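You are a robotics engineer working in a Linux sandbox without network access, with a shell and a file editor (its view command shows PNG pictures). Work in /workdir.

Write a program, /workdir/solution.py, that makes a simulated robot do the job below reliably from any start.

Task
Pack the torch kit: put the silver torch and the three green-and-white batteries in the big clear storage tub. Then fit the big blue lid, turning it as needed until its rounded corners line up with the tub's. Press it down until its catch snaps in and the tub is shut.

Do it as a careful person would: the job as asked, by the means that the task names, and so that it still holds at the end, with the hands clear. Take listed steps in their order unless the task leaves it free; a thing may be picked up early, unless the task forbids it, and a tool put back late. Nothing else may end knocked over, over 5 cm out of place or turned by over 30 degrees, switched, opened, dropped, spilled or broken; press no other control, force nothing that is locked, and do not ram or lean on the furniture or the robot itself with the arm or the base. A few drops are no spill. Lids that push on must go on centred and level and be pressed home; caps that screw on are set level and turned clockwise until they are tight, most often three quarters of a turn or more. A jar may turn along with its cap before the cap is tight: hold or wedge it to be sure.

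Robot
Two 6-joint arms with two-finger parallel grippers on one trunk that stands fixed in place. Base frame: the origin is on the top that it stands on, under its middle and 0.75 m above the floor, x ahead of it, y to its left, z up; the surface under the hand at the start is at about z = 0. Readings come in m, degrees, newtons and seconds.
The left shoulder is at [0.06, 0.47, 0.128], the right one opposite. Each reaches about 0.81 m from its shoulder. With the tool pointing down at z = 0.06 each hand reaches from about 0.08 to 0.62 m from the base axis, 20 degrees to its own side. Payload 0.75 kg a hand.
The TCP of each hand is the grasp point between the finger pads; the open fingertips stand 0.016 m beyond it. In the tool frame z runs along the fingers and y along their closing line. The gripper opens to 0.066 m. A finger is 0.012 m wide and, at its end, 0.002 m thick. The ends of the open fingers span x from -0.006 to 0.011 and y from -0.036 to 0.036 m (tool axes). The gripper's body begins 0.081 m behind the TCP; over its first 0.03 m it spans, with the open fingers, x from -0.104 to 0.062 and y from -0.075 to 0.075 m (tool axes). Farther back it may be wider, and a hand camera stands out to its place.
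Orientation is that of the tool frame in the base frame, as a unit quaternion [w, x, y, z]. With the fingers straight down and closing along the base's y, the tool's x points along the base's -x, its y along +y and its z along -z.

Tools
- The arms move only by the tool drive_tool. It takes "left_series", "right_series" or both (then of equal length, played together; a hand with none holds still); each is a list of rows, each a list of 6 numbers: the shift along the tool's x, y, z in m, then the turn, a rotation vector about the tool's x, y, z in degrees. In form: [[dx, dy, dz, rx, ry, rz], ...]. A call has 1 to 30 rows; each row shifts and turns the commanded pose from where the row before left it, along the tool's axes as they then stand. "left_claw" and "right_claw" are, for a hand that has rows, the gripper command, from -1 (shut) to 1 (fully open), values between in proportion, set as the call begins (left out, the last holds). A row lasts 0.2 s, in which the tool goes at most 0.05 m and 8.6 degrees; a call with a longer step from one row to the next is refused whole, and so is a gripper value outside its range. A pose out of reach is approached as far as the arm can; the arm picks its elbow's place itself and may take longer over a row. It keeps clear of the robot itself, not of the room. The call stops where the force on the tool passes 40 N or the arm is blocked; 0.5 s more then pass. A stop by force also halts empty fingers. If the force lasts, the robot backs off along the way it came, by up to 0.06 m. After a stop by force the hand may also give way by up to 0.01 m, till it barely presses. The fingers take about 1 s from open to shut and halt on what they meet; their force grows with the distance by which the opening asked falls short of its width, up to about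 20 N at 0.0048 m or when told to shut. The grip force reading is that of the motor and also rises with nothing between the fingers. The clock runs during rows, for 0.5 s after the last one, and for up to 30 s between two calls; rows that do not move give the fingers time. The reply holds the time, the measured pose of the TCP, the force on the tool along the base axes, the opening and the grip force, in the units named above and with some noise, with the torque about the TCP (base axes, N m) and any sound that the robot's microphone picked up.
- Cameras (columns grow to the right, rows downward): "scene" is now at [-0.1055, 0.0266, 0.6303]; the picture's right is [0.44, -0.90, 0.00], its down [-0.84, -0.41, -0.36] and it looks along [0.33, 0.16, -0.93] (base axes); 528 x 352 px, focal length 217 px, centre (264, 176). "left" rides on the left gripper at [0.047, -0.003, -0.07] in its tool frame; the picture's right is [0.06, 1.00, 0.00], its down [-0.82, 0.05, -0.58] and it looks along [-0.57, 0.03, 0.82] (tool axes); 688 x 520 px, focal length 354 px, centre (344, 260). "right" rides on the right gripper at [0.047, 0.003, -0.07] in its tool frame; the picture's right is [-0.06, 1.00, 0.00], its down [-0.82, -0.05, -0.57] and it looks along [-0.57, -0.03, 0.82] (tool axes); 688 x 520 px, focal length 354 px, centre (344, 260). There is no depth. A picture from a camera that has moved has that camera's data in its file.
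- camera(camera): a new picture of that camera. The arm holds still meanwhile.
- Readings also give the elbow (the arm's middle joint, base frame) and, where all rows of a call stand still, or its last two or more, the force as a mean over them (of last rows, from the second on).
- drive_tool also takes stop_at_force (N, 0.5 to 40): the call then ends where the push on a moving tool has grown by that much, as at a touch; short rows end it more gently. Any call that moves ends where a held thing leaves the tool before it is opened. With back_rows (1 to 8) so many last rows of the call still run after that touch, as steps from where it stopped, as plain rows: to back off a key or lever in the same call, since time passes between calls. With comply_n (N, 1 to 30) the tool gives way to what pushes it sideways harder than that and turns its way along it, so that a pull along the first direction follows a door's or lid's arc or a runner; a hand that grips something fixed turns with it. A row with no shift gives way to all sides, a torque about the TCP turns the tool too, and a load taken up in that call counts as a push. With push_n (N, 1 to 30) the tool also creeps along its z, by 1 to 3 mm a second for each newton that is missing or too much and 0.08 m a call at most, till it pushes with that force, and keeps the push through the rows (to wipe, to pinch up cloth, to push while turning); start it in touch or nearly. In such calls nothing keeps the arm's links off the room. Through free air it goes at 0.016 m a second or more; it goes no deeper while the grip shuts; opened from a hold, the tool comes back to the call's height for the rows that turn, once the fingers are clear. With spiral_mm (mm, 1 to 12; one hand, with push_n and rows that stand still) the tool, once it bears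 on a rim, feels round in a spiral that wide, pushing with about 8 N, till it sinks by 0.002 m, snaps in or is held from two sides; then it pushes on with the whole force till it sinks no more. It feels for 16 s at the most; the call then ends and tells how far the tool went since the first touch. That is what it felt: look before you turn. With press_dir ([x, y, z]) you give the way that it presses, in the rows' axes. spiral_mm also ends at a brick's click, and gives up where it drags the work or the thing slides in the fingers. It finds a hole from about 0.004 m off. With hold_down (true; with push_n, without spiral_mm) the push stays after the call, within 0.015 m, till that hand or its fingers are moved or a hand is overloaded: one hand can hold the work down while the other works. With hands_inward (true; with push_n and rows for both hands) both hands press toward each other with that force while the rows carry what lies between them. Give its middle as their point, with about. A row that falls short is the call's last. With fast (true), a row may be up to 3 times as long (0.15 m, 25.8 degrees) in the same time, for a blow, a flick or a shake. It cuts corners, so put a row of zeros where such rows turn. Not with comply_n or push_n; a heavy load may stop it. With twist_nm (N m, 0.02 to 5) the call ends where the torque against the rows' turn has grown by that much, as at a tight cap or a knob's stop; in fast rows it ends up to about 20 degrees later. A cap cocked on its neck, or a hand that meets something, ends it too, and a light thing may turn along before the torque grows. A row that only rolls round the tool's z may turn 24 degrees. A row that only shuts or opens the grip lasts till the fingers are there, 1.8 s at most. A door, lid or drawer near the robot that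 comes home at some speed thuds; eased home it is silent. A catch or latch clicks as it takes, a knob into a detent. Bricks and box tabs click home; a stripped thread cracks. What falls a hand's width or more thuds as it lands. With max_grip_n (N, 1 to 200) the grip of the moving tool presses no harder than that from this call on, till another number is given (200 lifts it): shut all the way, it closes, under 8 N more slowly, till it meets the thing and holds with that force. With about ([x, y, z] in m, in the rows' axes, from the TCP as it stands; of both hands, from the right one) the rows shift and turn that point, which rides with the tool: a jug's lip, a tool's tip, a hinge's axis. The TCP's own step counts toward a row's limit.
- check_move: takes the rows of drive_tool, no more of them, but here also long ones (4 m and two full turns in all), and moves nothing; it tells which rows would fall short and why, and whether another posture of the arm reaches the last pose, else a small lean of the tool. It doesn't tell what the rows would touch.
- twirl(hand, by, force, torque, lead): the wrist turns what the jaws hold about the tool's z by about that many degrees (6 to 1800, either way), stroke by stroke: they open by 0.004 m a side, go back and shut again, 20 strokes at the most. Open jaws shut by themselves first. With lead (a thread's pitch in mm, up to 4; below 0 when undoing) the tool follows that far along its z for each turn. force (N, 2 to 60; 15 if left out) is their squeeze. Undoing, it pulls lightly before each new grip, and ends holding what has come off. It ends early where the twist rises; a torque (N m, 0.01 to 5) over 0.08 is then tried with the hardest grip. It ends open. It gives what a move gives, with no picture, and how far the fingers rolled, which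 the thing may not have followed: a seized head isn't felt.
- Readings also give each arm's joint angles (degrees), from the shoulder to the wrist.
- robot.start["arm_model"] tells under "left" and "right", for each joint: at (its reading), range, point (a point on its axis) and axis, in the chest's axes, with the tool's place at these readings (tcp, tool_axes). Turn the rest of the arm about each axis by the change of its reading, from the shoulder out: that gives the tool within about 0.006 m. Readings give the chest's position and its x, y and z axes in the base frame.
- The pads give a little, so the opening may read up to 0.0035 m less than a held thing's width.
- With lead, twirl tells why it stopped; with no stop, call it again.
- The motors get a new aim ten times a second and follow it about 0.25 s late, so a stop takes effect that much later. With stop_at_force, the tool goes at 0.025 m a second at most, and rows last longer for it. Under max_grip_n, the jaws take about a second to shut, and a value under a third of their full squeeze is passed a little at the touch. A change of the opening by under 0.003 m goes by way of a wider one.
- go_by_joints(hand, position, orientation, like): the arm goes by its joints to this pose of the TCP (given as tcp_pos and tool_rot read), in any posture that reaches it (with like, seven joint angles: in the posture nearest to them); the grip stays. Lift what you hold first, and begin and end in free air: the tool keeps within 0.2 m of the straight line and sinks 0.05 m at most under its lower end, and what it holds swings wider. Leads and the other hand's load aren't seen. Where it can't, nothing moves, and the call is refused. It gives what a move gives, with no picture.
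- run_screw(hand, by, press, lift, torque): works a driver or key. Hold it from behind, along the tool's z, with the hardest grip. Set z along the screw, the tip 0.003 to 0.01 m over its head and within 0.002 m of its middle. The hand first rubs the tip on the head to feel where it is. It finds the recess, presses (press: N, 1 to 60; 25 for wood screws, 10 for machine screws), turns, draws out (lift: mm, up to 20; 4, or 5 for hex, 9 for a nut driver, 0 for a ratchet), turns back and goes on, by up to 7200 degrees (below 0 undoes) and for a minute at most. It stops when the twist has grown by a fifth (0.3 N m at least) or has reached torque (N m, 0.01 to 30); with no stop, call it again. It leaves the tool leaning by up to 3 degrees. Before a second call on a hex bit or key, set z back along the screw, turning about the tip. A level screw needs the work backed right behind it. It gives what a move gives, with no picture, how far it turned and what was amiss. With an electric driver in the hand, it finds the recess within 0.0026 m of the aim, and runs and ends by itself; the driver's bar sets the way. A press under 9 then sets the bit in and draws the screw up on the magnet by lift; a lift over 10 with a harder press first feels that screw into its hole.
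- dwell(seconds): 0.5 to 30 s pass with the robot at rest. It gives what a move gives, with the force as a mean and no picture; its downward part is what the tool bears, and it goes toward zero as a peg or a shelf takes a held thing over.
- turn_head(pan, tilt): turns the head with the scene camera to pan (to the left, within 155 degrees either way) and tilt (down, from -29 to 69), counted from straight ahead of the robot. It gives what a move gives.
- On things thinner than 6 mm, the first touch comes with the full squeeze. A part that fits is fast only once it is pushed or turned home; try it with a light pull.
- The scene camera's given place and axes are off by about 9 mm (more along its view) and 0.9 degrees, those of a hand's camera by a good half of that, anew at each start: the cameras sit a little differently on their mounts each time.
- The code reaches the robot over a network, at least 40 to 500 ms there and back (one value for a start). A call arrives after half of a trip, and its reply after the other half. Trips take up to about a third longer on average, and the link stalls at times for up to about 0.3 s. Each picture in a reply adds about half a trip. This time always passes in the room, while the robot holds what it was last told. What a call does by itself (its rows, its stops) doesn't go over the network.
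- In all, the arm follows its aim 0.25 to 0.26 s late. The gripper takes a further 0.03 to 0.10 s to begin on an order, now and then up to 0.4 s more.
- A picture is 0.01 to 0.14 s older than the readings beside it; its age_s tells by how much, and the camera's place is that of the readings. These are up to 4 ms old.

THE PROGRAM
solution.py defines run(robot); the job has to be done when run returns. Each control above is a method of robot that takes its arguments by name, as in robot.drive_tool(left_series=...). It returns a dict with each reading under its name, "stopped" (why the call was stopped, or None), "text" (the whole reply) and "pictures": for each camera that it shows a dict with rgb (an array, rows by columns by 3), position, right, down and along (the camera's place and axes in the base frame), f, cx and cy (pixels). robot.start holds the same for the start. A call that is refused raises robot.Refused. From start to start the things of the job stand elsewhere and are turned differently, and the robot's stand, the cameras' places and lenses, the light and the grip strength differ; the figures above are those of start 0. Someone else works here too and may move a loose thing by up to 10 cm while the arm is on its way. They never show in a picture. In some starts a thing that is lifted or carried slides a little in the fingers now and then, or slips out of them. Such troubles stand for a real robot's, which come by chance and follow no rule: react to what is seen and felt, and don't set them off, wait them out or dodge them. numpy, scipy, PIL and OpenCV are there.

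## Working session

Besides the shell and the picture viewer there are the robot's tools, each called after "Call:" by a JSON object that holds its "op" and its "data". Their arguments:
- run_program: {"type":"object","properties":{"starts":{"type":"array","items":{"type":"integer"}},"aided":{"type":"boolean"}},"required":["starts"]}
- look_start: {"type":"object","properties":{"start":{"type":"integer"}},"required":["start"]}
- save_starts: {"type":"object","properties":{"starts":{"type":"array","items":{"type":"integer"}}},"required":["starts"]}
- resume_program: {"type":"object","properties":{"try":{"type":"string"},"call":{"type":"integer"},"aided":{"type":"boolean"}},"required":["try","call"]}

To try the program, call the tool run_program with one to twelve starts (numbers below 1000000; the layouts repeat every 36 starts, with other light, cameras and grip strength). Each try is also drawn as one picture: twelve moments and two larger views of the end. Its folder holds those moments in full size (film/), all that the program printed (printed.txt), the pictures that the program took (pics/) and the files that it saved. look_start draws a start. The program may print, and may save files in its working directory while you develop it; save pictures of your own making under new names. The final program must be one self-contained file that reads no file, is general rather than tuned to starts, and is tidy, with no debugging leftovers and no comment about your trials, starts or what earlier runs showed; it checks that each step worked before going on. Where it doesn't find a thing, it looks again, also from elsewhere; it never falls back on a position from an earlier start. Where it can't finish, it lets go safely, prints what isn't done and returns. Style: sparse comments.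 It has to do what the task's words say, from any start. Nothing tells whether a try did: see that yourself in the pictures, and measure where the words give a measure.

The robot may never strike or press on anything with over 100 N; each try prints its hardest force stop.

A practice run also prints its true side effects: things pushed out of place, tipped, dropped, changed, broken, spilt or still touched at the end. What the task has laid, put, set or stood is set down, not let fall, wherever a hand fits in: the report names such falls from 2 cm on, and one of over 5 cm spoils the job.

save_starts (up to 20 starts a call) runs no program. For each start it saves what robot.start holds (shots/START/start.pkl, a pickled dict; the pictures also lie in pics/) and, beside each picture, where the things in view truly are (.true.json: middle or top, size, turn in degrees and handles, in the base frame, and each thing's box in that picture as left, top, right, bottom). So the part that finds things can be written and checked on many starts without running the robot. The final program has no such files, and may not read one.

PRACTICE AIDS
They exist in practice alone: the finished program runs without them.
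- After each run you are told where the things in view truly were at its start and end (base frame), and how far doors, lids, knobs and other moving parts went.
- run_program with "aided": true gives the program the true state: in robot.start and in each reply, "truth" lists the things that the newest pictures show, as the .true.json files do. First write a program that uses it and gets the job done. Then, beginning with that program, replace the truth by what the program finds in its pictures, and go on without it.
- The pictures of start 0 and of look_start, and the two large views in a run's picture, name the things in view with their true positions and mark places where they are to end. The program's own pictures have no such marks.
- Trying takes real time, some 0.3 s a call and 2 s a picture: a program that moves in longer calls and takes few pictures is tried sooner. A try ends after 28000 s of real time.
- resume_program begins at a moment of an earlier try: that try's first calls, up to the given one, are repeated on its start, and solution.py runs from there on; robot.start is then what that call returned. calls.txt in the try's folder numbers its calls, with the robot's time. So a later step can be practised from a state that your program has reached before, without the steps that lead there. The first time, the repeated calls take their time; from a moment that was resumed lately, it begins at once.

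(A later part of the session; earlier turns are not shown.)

Call:
{"op": "run_program", "data": {"starts": [188,189,190,191,192,193,194,195,196,197,198,199]}}

```text
start 188: the program ran to its end; ended at 587 s after 285 calls; force stops 0; side effects: none; picture: runs/053_start188/film.png
truly, at the start (base frame, m): torch middle [0.101, 0.228, 0.022], turned -2.0 degrees; clear storage tub middle [0.209, 0.023, 0.054], turned -88.0 degrees; battery middle [0.041, 0.334, 0.007], turned -16.0 degrees; battery middle [0.318, 0.194, 0.007], turned -35.0 degrees; battery middle [0.237, 0.409, 0.007], turned 114.0 degrees; surface spray bottle trigger middle [0.244, 0.52, 0.18], turned to -0.0 degrees (shut 0.0, open 20.0); pink battery box lid middle [0.32, -0.659, 0.028], turned to -0.0 degrees (shut 0.0, open 110.0); battery middle [0.295, -0.638, 0.011], turned -90.0 degrees; surface spray bottle middle [0.275, 0.52, 0.112], turned 0.0 degrees; battery middle [0.319, -0.685, 0.011], turned -93.0 degrees; pink battery box middle [0.32, -0.659, 0.011], turned -90.0 degrees; battery middle [0.346, -0.648, 0.011], turned -89.0 degrees; eraser middle [0.29, 0.396, 0.006], turned -90.0 degrees
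truly, at the end (base frame, m): clear storage tub middle [0.21, 0.024, 0.054], turned -87.0 degrees; battery middle [0.159, 0.072, 0.011], turned 146.0 degrees; surface spray bottle trigger middle [0.244, 0.52, 0.18], turned to -0.0 degrees (shut 0.0, open 20.0); surface spray bottle middle [0.275, 0.52, 0.112], turned 0.0 degrees; eraser middle [0.29, 0.396, 0.006], turned -90.0 degrees; gift box lid middle [0.21, 0.72, 0.087], turned -84.0 degrees; battery middle [0.295, -0.638, 0.011], turned -90.0 degrees; pink battery box lid middle [0.32, -0.659, 0.028], turned to -0.0 degrees (shut 0.0, open 110.0); gift box middle [0.21, 0.72, 0.039], turned -84.0 degrees; battery middle [0.346, -0.648, 0.011], turned -89.0 degrees; pink battery box middle [0.32, -0.659, 0.011], turned -90.0 degrees; battery middle [0.319, -0.685, 0.011], turned -93.0 degrees
truly, parts that move: surface spray bottle trigger turns from 0 (shut) to 20 (open) degrees: -0 at the start, -0 to -0 on the way, -0 at the end; pink battery box lid turns from 0 (shut) to 110 (open) degrees: -0 at the start, -0 to -0 on the way, -0 at the end
The tub is shut.

start 189: the program ran to its end; ended at 616 s after 332 calls; force stops 0; side effects: none; picture: runs/053_start189/film.png
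truly, at the start (base frame, m): torch middle [0.202, 0.192, 0.022], turned -10.0 degrees; clear storage tub middle [0.207, 0.008, 0.054], turned 176.0 degrees; battery middle [0.051, 0.336, 0.007], turned -51.0 degrees; battery middle [0.29, 0.338, 0.007], turned -108.0 degrees; battery middle [0.172, 0.355, 0.007], turned -168.0 degrees; surface spray bottle trigger middle [0.294, 0.57, 0.18], turned to -0.0 degrees (shut 0.0, open 20.0); eraser middle [0.238, 0.4, 0.006], turned -90.0 degrees; pink battery box lid middle [0.37, -0.609, 0.028], turned to -0.0 degrees (shut 0.0, open 110.0); battery middle [0.345, -0.588, 0.011], turned -90.0 degrees; surface spray bottle middle [0.325, 0.57, 0.112], turned 0.0 degrees; battery middle [0.396, -0.598, 0.011], turned -89.0 degrees; pink battery box middle [0.37, -0.609, 0.011], turned -90.0 degrees; battery middle [0.369, -0.635, 0.011], turned -93.0 degrees; blue tub lid middle [0.188, -0.27, 0.007], turned -90.0 degrees
truly, at the end (base frame, m): torch middle [0.196, 0.021, 0.026], turned -42.0 degrees; clear storage tub middle [0.211, 0.008, 0.054], turned 174.0 degrees; battery middle [0.234, 0.063, 0.011], turned -116.0 degrees; battery middle [0.271, 0.038, 0.011], turned 18.0 degrees; surface spray bottle trigger middle [0.294, 0.57, 0.18], turned to -0.0 degrees (shut 0.0, open 20.0); surface spray bottle middle [0.325, 0.57, 0.112], turned 0.0 degrees; eraser middle [0.238, 0.4, 0.006], turned -90.0 degrees; battery middle [0.345, -0.588, 0.011], turned -90.0 degrees; pink battery box lid middle [0.37, -0.609, 0.028], turned to -0.0 degrees (shut 0.0, open 110.0); pink battery box middle [0.37, -0.609, 0.011], turned -90.0 degrees; gift box lid middle [0.26, 0.77, 0.087], turned -84.0 degrees; battery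 middle [0.396, -0.598, 0.011], turned -89.0 degrees; battery middle [0.369, -0.635, 0.011], turned -93.0 degrees; gift box middle [0.26, 0.77, 0.039], turned -84.0 degrees
truly, parts that move: surface spray bottle trigger turns from 0 (shut) to 20 (open) degrees: -0 at the start, -0 to -0 on the way, -0 at the end; pink battery box lid turns from 0 (shut) to 110 (open) degrees: -0 at the start, -0 to -0 on the way, -0 at the end
Setback: stopped in row 8 (left hand): the held thing left the tool; the commanded pose is now the measured one
The tub is shut.

start 190: the program ran to its end; ended at 662 s after 362 calls; force stops 0; side effects: none; picture: runs/053_start190/film.png
truly, at the start (base frame, m): torch middle [0.246, 0.054, 0.022], turned 171.0 degrees; clear storage tub middle [0.29, -0.116, 0.054], turned -90.0 degrees; battery middle [0.293, 0.26, 0.007], turned -135.0 degrees; battery middle [0.216, 0.132, 0.007], turned -160.0 degrees; battery middle [0.38, 0.178, 0.007], turned 47.0 degrees; eraser middle [0.34, 0.264, 0.006], turned -90.0 degrees; blue tub lid middle [0.29, -0.406, 0.007], turned -90.0 degrees
truly, at the end (base frame, m): torch middle [0.29, -0.126, 0.025], turned 32.0 degrees; clear storage tub middle [0.29, -0.107, 0.054], turned -91.0 degrees; battery middle [0.312, -0.174, 0.011], turned -74.0 degrees; battery middle [0.293, -0.06, 0.011], turned 10.0 degrees; surface spray bottle trigger middle [0.294, 0.57, 0.18], turned to -0.0 degrees (shut 0.0, open 20.0); surface spray bottle middle [0.325, 0.57, 0.112], turned 0.0 degrees; battery middle [0.344, -0.588, 0.011], turned -90.0 degrees; pink battery box lid middle [0.37, -0.61, 0.028], turned to -0.0 degrees (shut 0.0, open 110.0); pink battery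 box middle [0.37, -0.61, 0.011], turned -90.0 degrees; gift box lid middle [0.26, 0.77, 0.087], turned -84.0 degrees; battery middle [0.396, -0.598, 0.011], turned -89.0 degrees; battery middle [0.369, -0.635, 0.011], turned -93.0 degrees; eraser middle [0.34, 0.264, 0.006], turned -90.0 degrees; gift box middle [0.26, 0.77, 0.039], turned -84.0 degrees; blue tub lid middle [0.289, -0.107, 0.107], turned -91.0 degrees
truly, parts that move: surface spray bottle trigger turns from 0 (shut) to 20 (open) degrees: -0 at the start, -0 to -0 on the way, -0 at the end; pink battery box lid turns from 0 (shut) to 110 (open) degrees: -0 at the start, -0 to -0 on the way, -0 at the end; catch slides from 0 (shut) to 2 (open) mm: -0 at the start, -0 to -0 on the way, -0 at the end
The tub is shut.

start 191: the program ran to its end; ended at 721 s after 377 calls; force stops 0; side effects: none; picture: runs/053_start191/film.png
truly, at the start (base frame, m): torch middle [0.19, 0.288, 0.022], turned -15.0 degrees; clear storage tub middle [0.223, 0.107, 0.054], turned 180.0 degrees; battery middle [0.14, 0.388, 0.007], turned 37.0 degrees; battery middle [0.341, 0.261, 0.007], turned -6.0 degrees; battery middle [0.264, 0.434, 0.007], turned -53.0 degrees; blue tub lid middle [0.29, -0.232, 0.007], turned -90.0 degrees; eraser middle [0.34, 0.438, 0.006], turned -90.0 degrees; surface spray bottle trigger middle [0.294, 0.57, 0.18], turned to -0.0 degrees (shut 0.0, open 20.0); surface spray bottle middle [0.325, 0.57, 0.112], turned 0.0 degrees
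truly, at the end (base frame, m): torch middle [0.228, 0.099, 0.026], turned -43.0 degrees; clear storage tub middle [0.23, 0.094, 0.054], turned 180.0 degrees; battery middle [0.181, 0.062, 0.011], turned 18.0 degrees; surface spray bottle trigger middle [0.294, 0.57, 0.18], turned to -0.0 degrees (shut 0.0, open 20.0); surface spray bottle middle [0.325, 0.57, 0.112], turned 0.0 degrees; eraser middle [0.34, 0.438, 0.006], turned -90.0 degrees; battery middle [0.344, -0.588, 0.011], turned -90.0 degrees; pink battery box lid middle [0.37, -0.61, 0.028], turned to -0.0 degrees (shut 0.0, open 110.0); pink battery box middle [0.37, -0.61, 0.011], turned -90.0 degrees; battery middle [0.396, -0.598, 0.011], turned -89.0 degrees; battery middle [0.369, -0.635, 0.011], turned -93.0 degrees; gift box lid middle [0.26, 0.77, 0.087], turned -84.0 degrees; gift box middle [0.26, 0.77, 0.039], turned -84.0 degrees; blue tub lid middle [0.23, 0.094, 0.106], turned -90.0 degrees
truly, parts that move: surface spray bottle trigger turns from 0 (shut) to 20 (open) degrees: -0 at the start, -0 to -0 on the way, -0 at the end; pink battery box lid turns from 0 (shut) to 110 (open) degrees: -0 at the start, -0 to -0 on the way, -0 at the end
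The tub is shut.

start 192: the program ran to its end; ended at 623 s after 272 calls; force stops 0; side effects: none; picture: runs/053_start192/film.png
truly, at the start (base frame, m): torch middle [0.143, 0.242, 0.022], turned -12.0 degrees; clear storage tub middle [0.229, 0.05, 0.054], turned 3.0 degrees; battery middle [0.069, 0.345, 0.007], turned -12.0 degrees; battery middle [0.139, 0.343, 0.007], turned -99.0 degrees; battery middle [0.232, 0.36, 0.007], turned 6.0 degrees; surface spray bottle trigger middle [0.237, 0.509, 0.18], turned to -0.0 degrees (shut 0.0, open 20.0); pink battery box lid middle [0.32, -0.659, 0.028], turned to -0.0 degrees (shut 0.0, open 110.0); battery middle [0.295, -0.638, 0.011], turned -90.0 degrees; battery middle [0.319, -0.685, 0.011], turned -93.0 degrees; pink battery box middle [0.32, -0.659, 0.011], turned -90.0 degrees; surface spray bottle middle [0.268, 0.515, 0.112], turned 10.0 degrees; battery middle [0.346, -0.648, 0.011], turned -89.0 degrees; eraser middle [0.29, 0.449, 0.006], turned -90.0 degrees
truly, at the end (base frame, m): clear storage tub middle [0.229, 0.041, 0.054], turned 2.0 degrees; battery middle [0.167, 0.042, 0.011], turned -34.0 degrees; surface spray bottle trigger middle [0.237, 0.509, 0.18], turned to -0.0 degrees (shut 0.0, open 20.0); surface spray bottle middle [0.268, 0.515, 0.112], turned 10.0 degrees; eraser middle [0.29, 0.449, 0.006], turned -90.0 degrees; gift box lid middle [0.21, 0.72, 0.087], turned -84.0 degrees; battery middle [0.295, -0.638, 0.011], turned -90.0 degrees; pink battery box lid middle [0.32, -0.659, 0.028], turned to -0.0 degrees (shut 0.0, open 110.0); pink battery box middle [0.32, -0.659, 0.011], turned -90.0 degrees; battery middle [0.346, -0.648,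 0.011], turned -89.0 degrees; gift box middle [0.21, 0.72, 0.039], turned -84.0 degrees; battery middle [0.319, -0.685, 0.011], turned -93.0 degrees
truly, parts that move: surface spray bottle trigger turns from 0 (shut) to 20 (open) degrees: -0 at the start, -0 to -0 on the way, -0 at the end; pink battery box lid turns from 0 (shut) to 110 (open) degrees: -0 at the start, -0 to -0 on the way, -0 at the end
The tub is shut.

start 193: the program ran to its end; ended at 684 s after 354 calls; force stops 0; side effects: none; picture: runs/053_start193/film.png
truly, at the start (base frame, m): torch middle [0.173, 0.197, 0.022], turned 13.0 degrees; clear storage tub middle [0.185, 0.02, 0.054], turned -90.0 degrees; battery middle [0.041, 0.272, 0.007], turned 18.0 degrees; battery middle [0.153, 0.427, 0.007], turned 67.0 degrees; battery middle [0.282, 0.308, 0.007], turned -100.0 degrees; surface spray bottle trigger middle [0.294, 0.57, 0.18], turned to -0.0 degrees (shut 0.0, open 20.0); surface spray bottle middle [0.325, 0.57, 0.112], turned 0.0 degrees; eraser middle [0.235, 0.4, 0.006], turned -90.0 degrees; blue tub lid middle [0.185, -0.27, 0.007], turned -90.0 degrees; gift box lid middle [0.26, 0.77, 0.087], turned -84.0 degrees; gift box middle [0.26, 0.77, 0.039], turned -84.0 degrees
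truly, at the end (base frame, m): torch middle [0.184, 0.023, 0.026], turned 52.0 degrees; clear storage tub middle [0.185, 0.027, 0.054], turned -90.0 degrees; battery middle [0.16, 0.081, 0.011], turned 155.0 degrees; battery middle [0.124, 0.047, 0.011], turned -40.0 degrees; surface spray bottle trigger middle [0.294, 0.57, 0.18], turned to -0.0 degrees (shut 0.0, open 20.0); surface spray bottle middle [0.325, 0.57, 0.112], turned 0.0 degrees; eraser middle [0.235, 0.4, 0.006], turned -90.0 degrees; battery middle [0.344, -0.588, 0.011], turned -90.0 degrees; pink battery box lid middle [0.37, -0.61, 0.028], turned to -0.0 degrees (shut 0.0, open 110.0); pink battery box middle [0.37, -0.61, 0.011], turned -90.0 degrees; gift box lid middle [0.26, 0.77, 0.087], turned -84.0 degrees; battery middle [0.396, -0.598, 0.011], turned -89.0 degrees; battery middle [0.369, -0.635, 0.011], turned -93.0 degrees; gift box middle [0.26, 0.77, 0.039], turned -84.0 degrees
truly, parts that move: surface spray bottle trigger turns from 0 (shut) to 20 (open) degrees: -0 at the start, -0 to -0 on the way, -0 at the end; pink battery box lid turns from 0 (shut) to 110 (open) degrees: -0 at the start, -0 to -0 on the way, -0 at the end
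Setback: the torch has swung down in the fingers
The tub is shut.

start 194: the program ran to its end; ended at 592 s after 269 calls; force stops 0; side effects: none; picture: runs/053_start194/film.png
truly, at the start (base frame, m): torch middle [0.255, 0.118, 0.022], turned 6.0 degrees; clear storage tub middle [0.29, -0.057, 0.054], turned -90.0 degrees; battery middle [0.122, 0.157, 0.007], turned -40.0 degrees; battery middle [0.182, 0.262, 0.007], turned 118.0 degrees; battery middle [0.216, 0.337, 0.007], turned 59.0 degrees; eraser middle [0.34, 0.323, 0.006], turned -90.0 degrees; blue tub lid middle [0.29, -0.347, 0.007], turned -90.0 degrees
truly, at the end (base frame, m): torch middle [0.29, -0.065, 0.026], turned 44.0 degrees; clear storage tub middle [0.293, -0.051, 0.054], turned -92.0 degrees; battery middle [0.337, -0.112, 0.011], turned -61.0 degrees; battery middle [0.255, -0.022, 0.011], turned 117.0 degrees; surface spray bottle trigger middle [0.294, 0.62, 0.18], turned to -0.0 degrees (shut 0.0, open 20.0); surface spray bottle middle [0.325, 0.62, 0.112], turned 0.0 degrees; battery middle [0.344, -0.538, 0.011], turned -90.0 degrees; pink battery box lid middle [0.37, -0.56, 0.028], turned to -0.0 degrees (shut 0.0, open 110.0); pink battery box middle [0.37, -0.56, 0.011], turned -90.0 degrees; battery middle [0.369, -0.585, 0.011], turned -93.0 degrees; battery middle [0.396, -0.548, 0.011], turned -89.0 degrees; eraser middle [0.34, 0.323, 0.006], turned -90.0 degrees
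truly, parts that move: surface spray bottle trigger turns from 0 (shut) to 20 (open) degrees: -0 at the start, -0 to -0 on the way, -0 at the end; pink battery box lid turns from 0 (shut) to 110 (open) degrees: -0 at the start, -0 to -0 on the way, -0 at the end
The tub is shut.

start 195: the program ran to its end; ended at 523 s after 258 calls; force stops 0; side effects: none; picture: runs/053_start195/film.png
truly, at the start (base frame, m): torch middle [0.305, 0.153, 0.022], turned 170.0 degrees; clear storage tub middle [0.256, -0.03, 0.054], turned -90.0 degrees; battery middle [0.18, 0.214, 0.007], turned -66.0 degrees; battery middle [0.35, 0.277, 0.007], turned 110.0 degrees; battery middle [0.127, 0.258, 0.007], turned -127.0 degrees; surface spray bottle trigger middle [0.294, 0.52, 0.18], turned to -0.0 degrees (shut 0.0, open 20.0); eraser middle [0.306, 0.35, 0.006], turned -90.0 degrees; blue tub lid middle [0.256, -0.32, 0.007], turned -90.0 degrees; battery middle [0.345, -0.638, 0.011], turned -90.0 degrees; pink battery box lid middle [0.37, -0.659, 0.028], turned to -0.0 degrees (shut 0.0, open 110.0); battery middle [0.396, -0.648, 0.011], turned -89.0 degrees; pink battery box middle [0.37, -0.659, 0.011], turned -90.0 degrees; surface spray bottle middle [0.325, 0.52, 0.112], turned 0.0 degrees; battery middle [0.369, -0.685, 0.011], turned -93.0 degrees
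truly, at the end (base frame, m): torch middle [0.262, -0.039, 0.026], turned -138.0 degrees; clear storage tub middle [0.256, -0.031, 0.054], turned -89.0 degrees; battery middle [0.216, -0.009, 0.011], turned 116.0 degrees; battery middle [0.246, 0.023, 0.011], turned -79.0 degrees; surface spray bottle trigger middle [0.294, 0.52, 0.18], turned to -0.0 degrees (shut 0.0, open 20.0); surface spray bottle middle [0.325, 0.52, 0.112], turned 0.0 degrees; eraser middle [0.306, 0.35, 0.006], turned -90.0 degrees; gift box lid middle [0.26, 0.72, 0.087], turned -84.0 degrees; battery middle [0.345, -0.638, 0.011], turned -90.0 degrees; pink battery box lid middle [0.37, -0.659, 0.028], turned to -0.0 degrees (shut 0.0, open 110.0); gift box middle [0.26, 0.72, 0.039], turned -84.0 degrees; pink battery box middle [0.37, -0.659, 0.011], turned -90.0 degrees; battery middle [0.396, -0.648, 0.011], turned -89.0 degrees; battery middle [0.369, -0.685, 0.011], turned -93.0 degrees
truly, parts that move: surface spray bottle trigger turns from 0 (shut) to 20 (open) degrees: -0 at the start, -0 to -0 on the way, -0 at the end; pink battery box lid turns from 0 (shut) to 110 (open) degrees: -0 at the start, -0 to -0 on the way, -0 at the end
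The tub is shut.

start 196: the program ran to its end; ended at 533 s after 304 calls; force stops 0; side effects: none; picture: runs/053_start196/film.png
truly, at the start (base frame, m): torch middle [0.28, 0.137, 0.022], turned -90.0 degrees; clear storage tub middle [0.29, -0.063, 0.054], turned -90.0 degrees; battery middle [0.162, 0.295, 0.007], turned 122.0 degrees; battery middle [0.379, 0.18, 0.007], turned -62.0 degrees; battery middle [0.281, 0.347, 0.007], turned 114.0 degrees; eraser middle [0.34, 0.317, 0.006], turned -90.0 degrees; surface spray bottle trigger middle [0.294, 0.52, 0.18], turned to -0.0 degrees (shut 0.0, open 20.0); surface spray bottle middle [0.325, 0.52, 0.112], turned 0.0 degrees; blue tub lid middle [0.29, -0.353, 0.007], turned -90.0 degrees
truly, at the end (base frame, m): torch middle [0.284, -0.053, 0.026], turned -62.0 degrees; clear storage tub middle [0.289, -0.063, 0.054], turned -90.0 degrees; surface spray bottle trigger middle [0.294, 0.52, 0.18], turned to -0.0 degrees (shut 0.0, open 20.0); surface spray bottle middle [0.325, 0.52, 0.112], turned 0.0 degrees; eraser middle [0.34, 0.317, 0.006], turned -90.0 degrees; battery middle [0.344, -0.638, 0.011], turned -90.0 degrees; gift box middle [0.26, 0.72, 0.039], turned -84.0 degrees; pink battery box lid middle [0.37, -0.66, 0.028], turned to -0.0 degrees (shut 0.0, open 110.0); pink battery box middle [0.37, -0.66, 0.011], turned -90.0 degrees; battery middle [0.396, -0.648, 0.011], turned -89.0 degrees; battery middle [0.369, -0.685, 0.011], turned -93.0 degrees
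truly, parts that move: surface spray bottle trigger turns from 0 (shut) to 20 (open) degrees: -0 at the start, -0 to -0 on the way, -0 at the end; pink battery box lid turns from 0 (shut) to 110 (open) degrees: -0 at the start, -0 to -0 on the way, -0 at the end
The tub is shut.

start 197: the program ran to its end; ended at 648 s after 360 calls; force stops 0; side effects: none; picture: runs/053_start197/film.png
truly, at the start (base frame, m): torch middle [0.307, 0.222, 0.022], turned -7.0 degrees; clear storage tub middle [0.208, 0.03, 0.054], turned 81.0 degrees; battery middle [0.186, 0.279, 0.007], turned 40.0 degrees; battery middle [0.366, 0.315, 0.007], turned -91.0 degrees; battery middle [0.239, 0.478, 0.007], turned 97.0 degrees; surface spray bottle trigger middle [0.294, 0.52, 0.18], turned to -0.0 degrees (shut 0.0, open 20.0); surface spray bottle middle [0.325, 0.52, 0.112], turned 0.0 degrees; eraser middle [0.34, 0.406, 0.006], turned -90.0 degrees; battery middle [0.345, -0.638, 0.011], turned -90.0 degrees; pink battery box lid middle [0.37, -0.659, 0.028], turned to -0.0 degrees (shut 0.0, open 110.0); battery middle [0.396, -0.648, 0.011], turned -89.0 degrees; pink battery box middle [0.37, -0.659, 0.011], turned -90.0 degrees; blue tub lid middle [0.29, -0.264, 0.007], turned -90.0 degrees; battery middle [0.369, -0.685, 0.011], turned -93.0 degrees; gift box lid middle [0.26, 0.72, 0.087], turned -84.0 degrees
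truly, at the end (base frame, m): clear storage tub middle [0.212, 0.02, 0.054], turned 78.0 degrees; surface spray bottle trigger middle [0.294, 0.52, 0.18], turned to -0.0 degrees (shut 0.0, open 20.0); surface spray bottle middle [0.325, 0.52, 0.112], turned 0.0 degrees; eraser middle [0.34, 0.406, 0.006], turned -90.0 degrees; gift box lid middle [0.26, 0.72, 0.087], turned -84.0 degrees; battery middle [0.345, -0.638, 0.011], turned -90.0 degrees; pink battery box lid middle [0.37, -0.659, 0.028], turned to -0.0 degrees (shut 0.0, open 110.0); gift box middle [0.26, 0.72, 0.039], turned -84.0 degrees; pink battery box middle [0.37, -0.659, 0.011], turned -90.0 degrees; battery middle [0.396, -0.648, 0.011], turned -89.0 degrees; battery middle [0.369, -0.685, 0.011], turned -93.0 degrees
truly, parts that move: surface spray bottle trigger turns from 0 (shut) to 20 (open) degrees: -0 at the start, -0 to -0 on the way, -0 at the end; pink battery box lid turns from 0 (shut) to 110 (open) degrees: -0 at the start, -0 to -0 on the way, -0 at the end
Setback: the torch has swung down in the fingers
The tub is shut.

start 198: the program ran to its end; ended at 515 s after 259 calls; force stops 0; side effects: none; picture: runs/053_start198/film.png
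truly, at the start (base frame, m): torch middle [0.249, 0.258, 0.022], turned 2.0 degrees; clear storage tub middle [0.29, 0.099, 0.054], turned -90.0 degrees; battery middle [0.127, 0.279, 0.007], turned 59.0 degrees; battery middle [0.221, 0.326, 0.007], turned 126.0 degrees; battery middle [0.16, 0.411, 0.007], turned 169.0 degrees; blue tub lid middle [0.29, -0.191, 0.007], turned -90.0 degrees; surface spray bottle trigger middle [0.294, 0.57, 0.18], turned to -0.0 degrees (shut 0.0, open 20.0); eraser middle [0.34, 0.479, 0.006], turned -90.0 degrees; surface spray bottle middle [0.325, 0.57, 0.112], turned 0.0 degrees
truly, at the end (base frame, m): torch middle [0.288, 0.084, 0.026], turned 29.0 degrees; clear storage tub middle [0.295, 0.09, 0.054], turned -90.0 degrees; surface spray bottle trigger middle [0.294, 0.57, 0.18], turned to -0.0 degrees (shut 0.0, open 20.0); surface spray bottle middle [0.325, 0.57, 0.112], turned 0.0 degrees; eraser middle [0.34, 0.479, 0.006], turned -90.0 degrees; battery middle [0.345, -0.588, 0.011], turned -90.0 degrees; pink battery box lid middle [0.37, -0.609, 0.028], turned to -0.0 degrees (shut 0.0, open 110.0); gift box lid middle [0.26, 0.77, 0.087], turned -84.0 degrees; pink battery box middle [0.37, -0.609, 0.011], turned -90.0 degrees; battery middle [0.396, -0.598, 0.011], turned -89.0 degrees; battery middle [0.369, -0.635, 0.011], turned -93.0 degrees; gift box middle [0.26, 0.77, 0.039], turned -84.0 degrees; blue tub lid middle [0.295, 0.09, 0.106], turned -90.0 degrees
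truly, parts that move: surface spray bottle trigger turns from 0 (shut) to 20 (open) degrees: -0 at the start, -0 to -0 on the way, -0 at the end; pink battery box lid turns from 0 (shut) to 110 (open) degrees: -0 at the start, -0 to -0 on the way, -0 at the end
The tub is shut.

start 199: the program ran to its end; ended at 555 s after 288 calls; force stops 0; side effects: none; picture: runs/053_start199/film.png
truly, at the start (base frame, m): torch middle [0.206, 0.094, 0.022], turned -173.0 degrees; clear storage tub middle [0.229, -0.083, 0.054], turned -178.0 degrees; battery middle [0.296, 0.255, 0.007], turned -82.0 degrees; battery middle [0.374, 0.204, 0.007], turned -56.0 degrees; battery middle [0.133, 0.203, 0.007], turned 23.0 degrees; eraser middle [0.34, 0.299, 0.006], turned -90.0 degrees; blue tub lid middle [0.29, -0.371, 0.007], turned -90.0 degrees
truly, at the end (base frame, m): torch middle [0.228, -0.093, 0.025], turned 49.0 degrees; clear storage tub middle [0.232, -0.084, 0.054], turned -178.0 degrees; battery middle [0.215, -0.054, 0.011], turned -111.0 degrees; battery middle [0.285, -0.143, 0.011], turned 7.0 degrees; surface spray bottle middle [0.325, 0.57, 0.112], turned 0.0 degrees; battery middle [0.344, -0.588, 0.011], turned -90.0 degrees; pink battery box lid middle [0.37, -0.61, 0.028], turned to -0.0 degrees (shut 0.0, open 110.0); pink battery box middle [0.37, -0.61, 0.011], turned -90.0 degrees; eraser middle [0.34, 0.299, 0.006], turned -90.0 degrees; battery middle [0.396, -0.598, 0.011], turned -89.0 degrees; battery middle [0.369, -0.635, 0.011], turned -93.0 degrees; blue tub lid middle [0.232, -0.084, 0.107], turned -88.0 degrees
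truly, parts that move: pink battery box lid turns from 0 (shut) to 110 (open) degrees: -0 at the start, -0 to -0 on the way, -0 at the end; surface spray bottle trigger turns from 0 (shut) to 20 (open) degrees: -0 at the start, -0 to -0 on the way, -0 at the end; catch slides from 0 (shut) to 2 (open) mm: -0 at the start, -0 to -0 on the way, -0 at the end
Setback: the torch is not under the hand
The tub is shut.
```

```bash
cd /workdir && python dev/sheet.py 053 && for r in runs/053_*; do echo -n "$r snaps: "; grep -c -i "snap" $r/calls.txt; done; ls runs/053_start189; grep -n -i "held thing" runs/053_start189/calls.txt | cut -c1-400
```

```text
runs/053_start188 snaps: 0
runs/053_start189 snaps: 0
runs/053_start190 snaps: 0
runs/053_start191 snaps: 0
runs/053_start192 snaps: 0
runs/053_start193 snaps: 0
runs/053_start194 snaps: 0
runs/053_start195 snaps: 0
runs/053_start196 snaps: 0
runs/053_start197 snaps: 0
runs/053_start198 snaps: 0
runs/053_start199 snaps: 0
calls.txt
film
film.png
pics
printed.txt
solution.py
```

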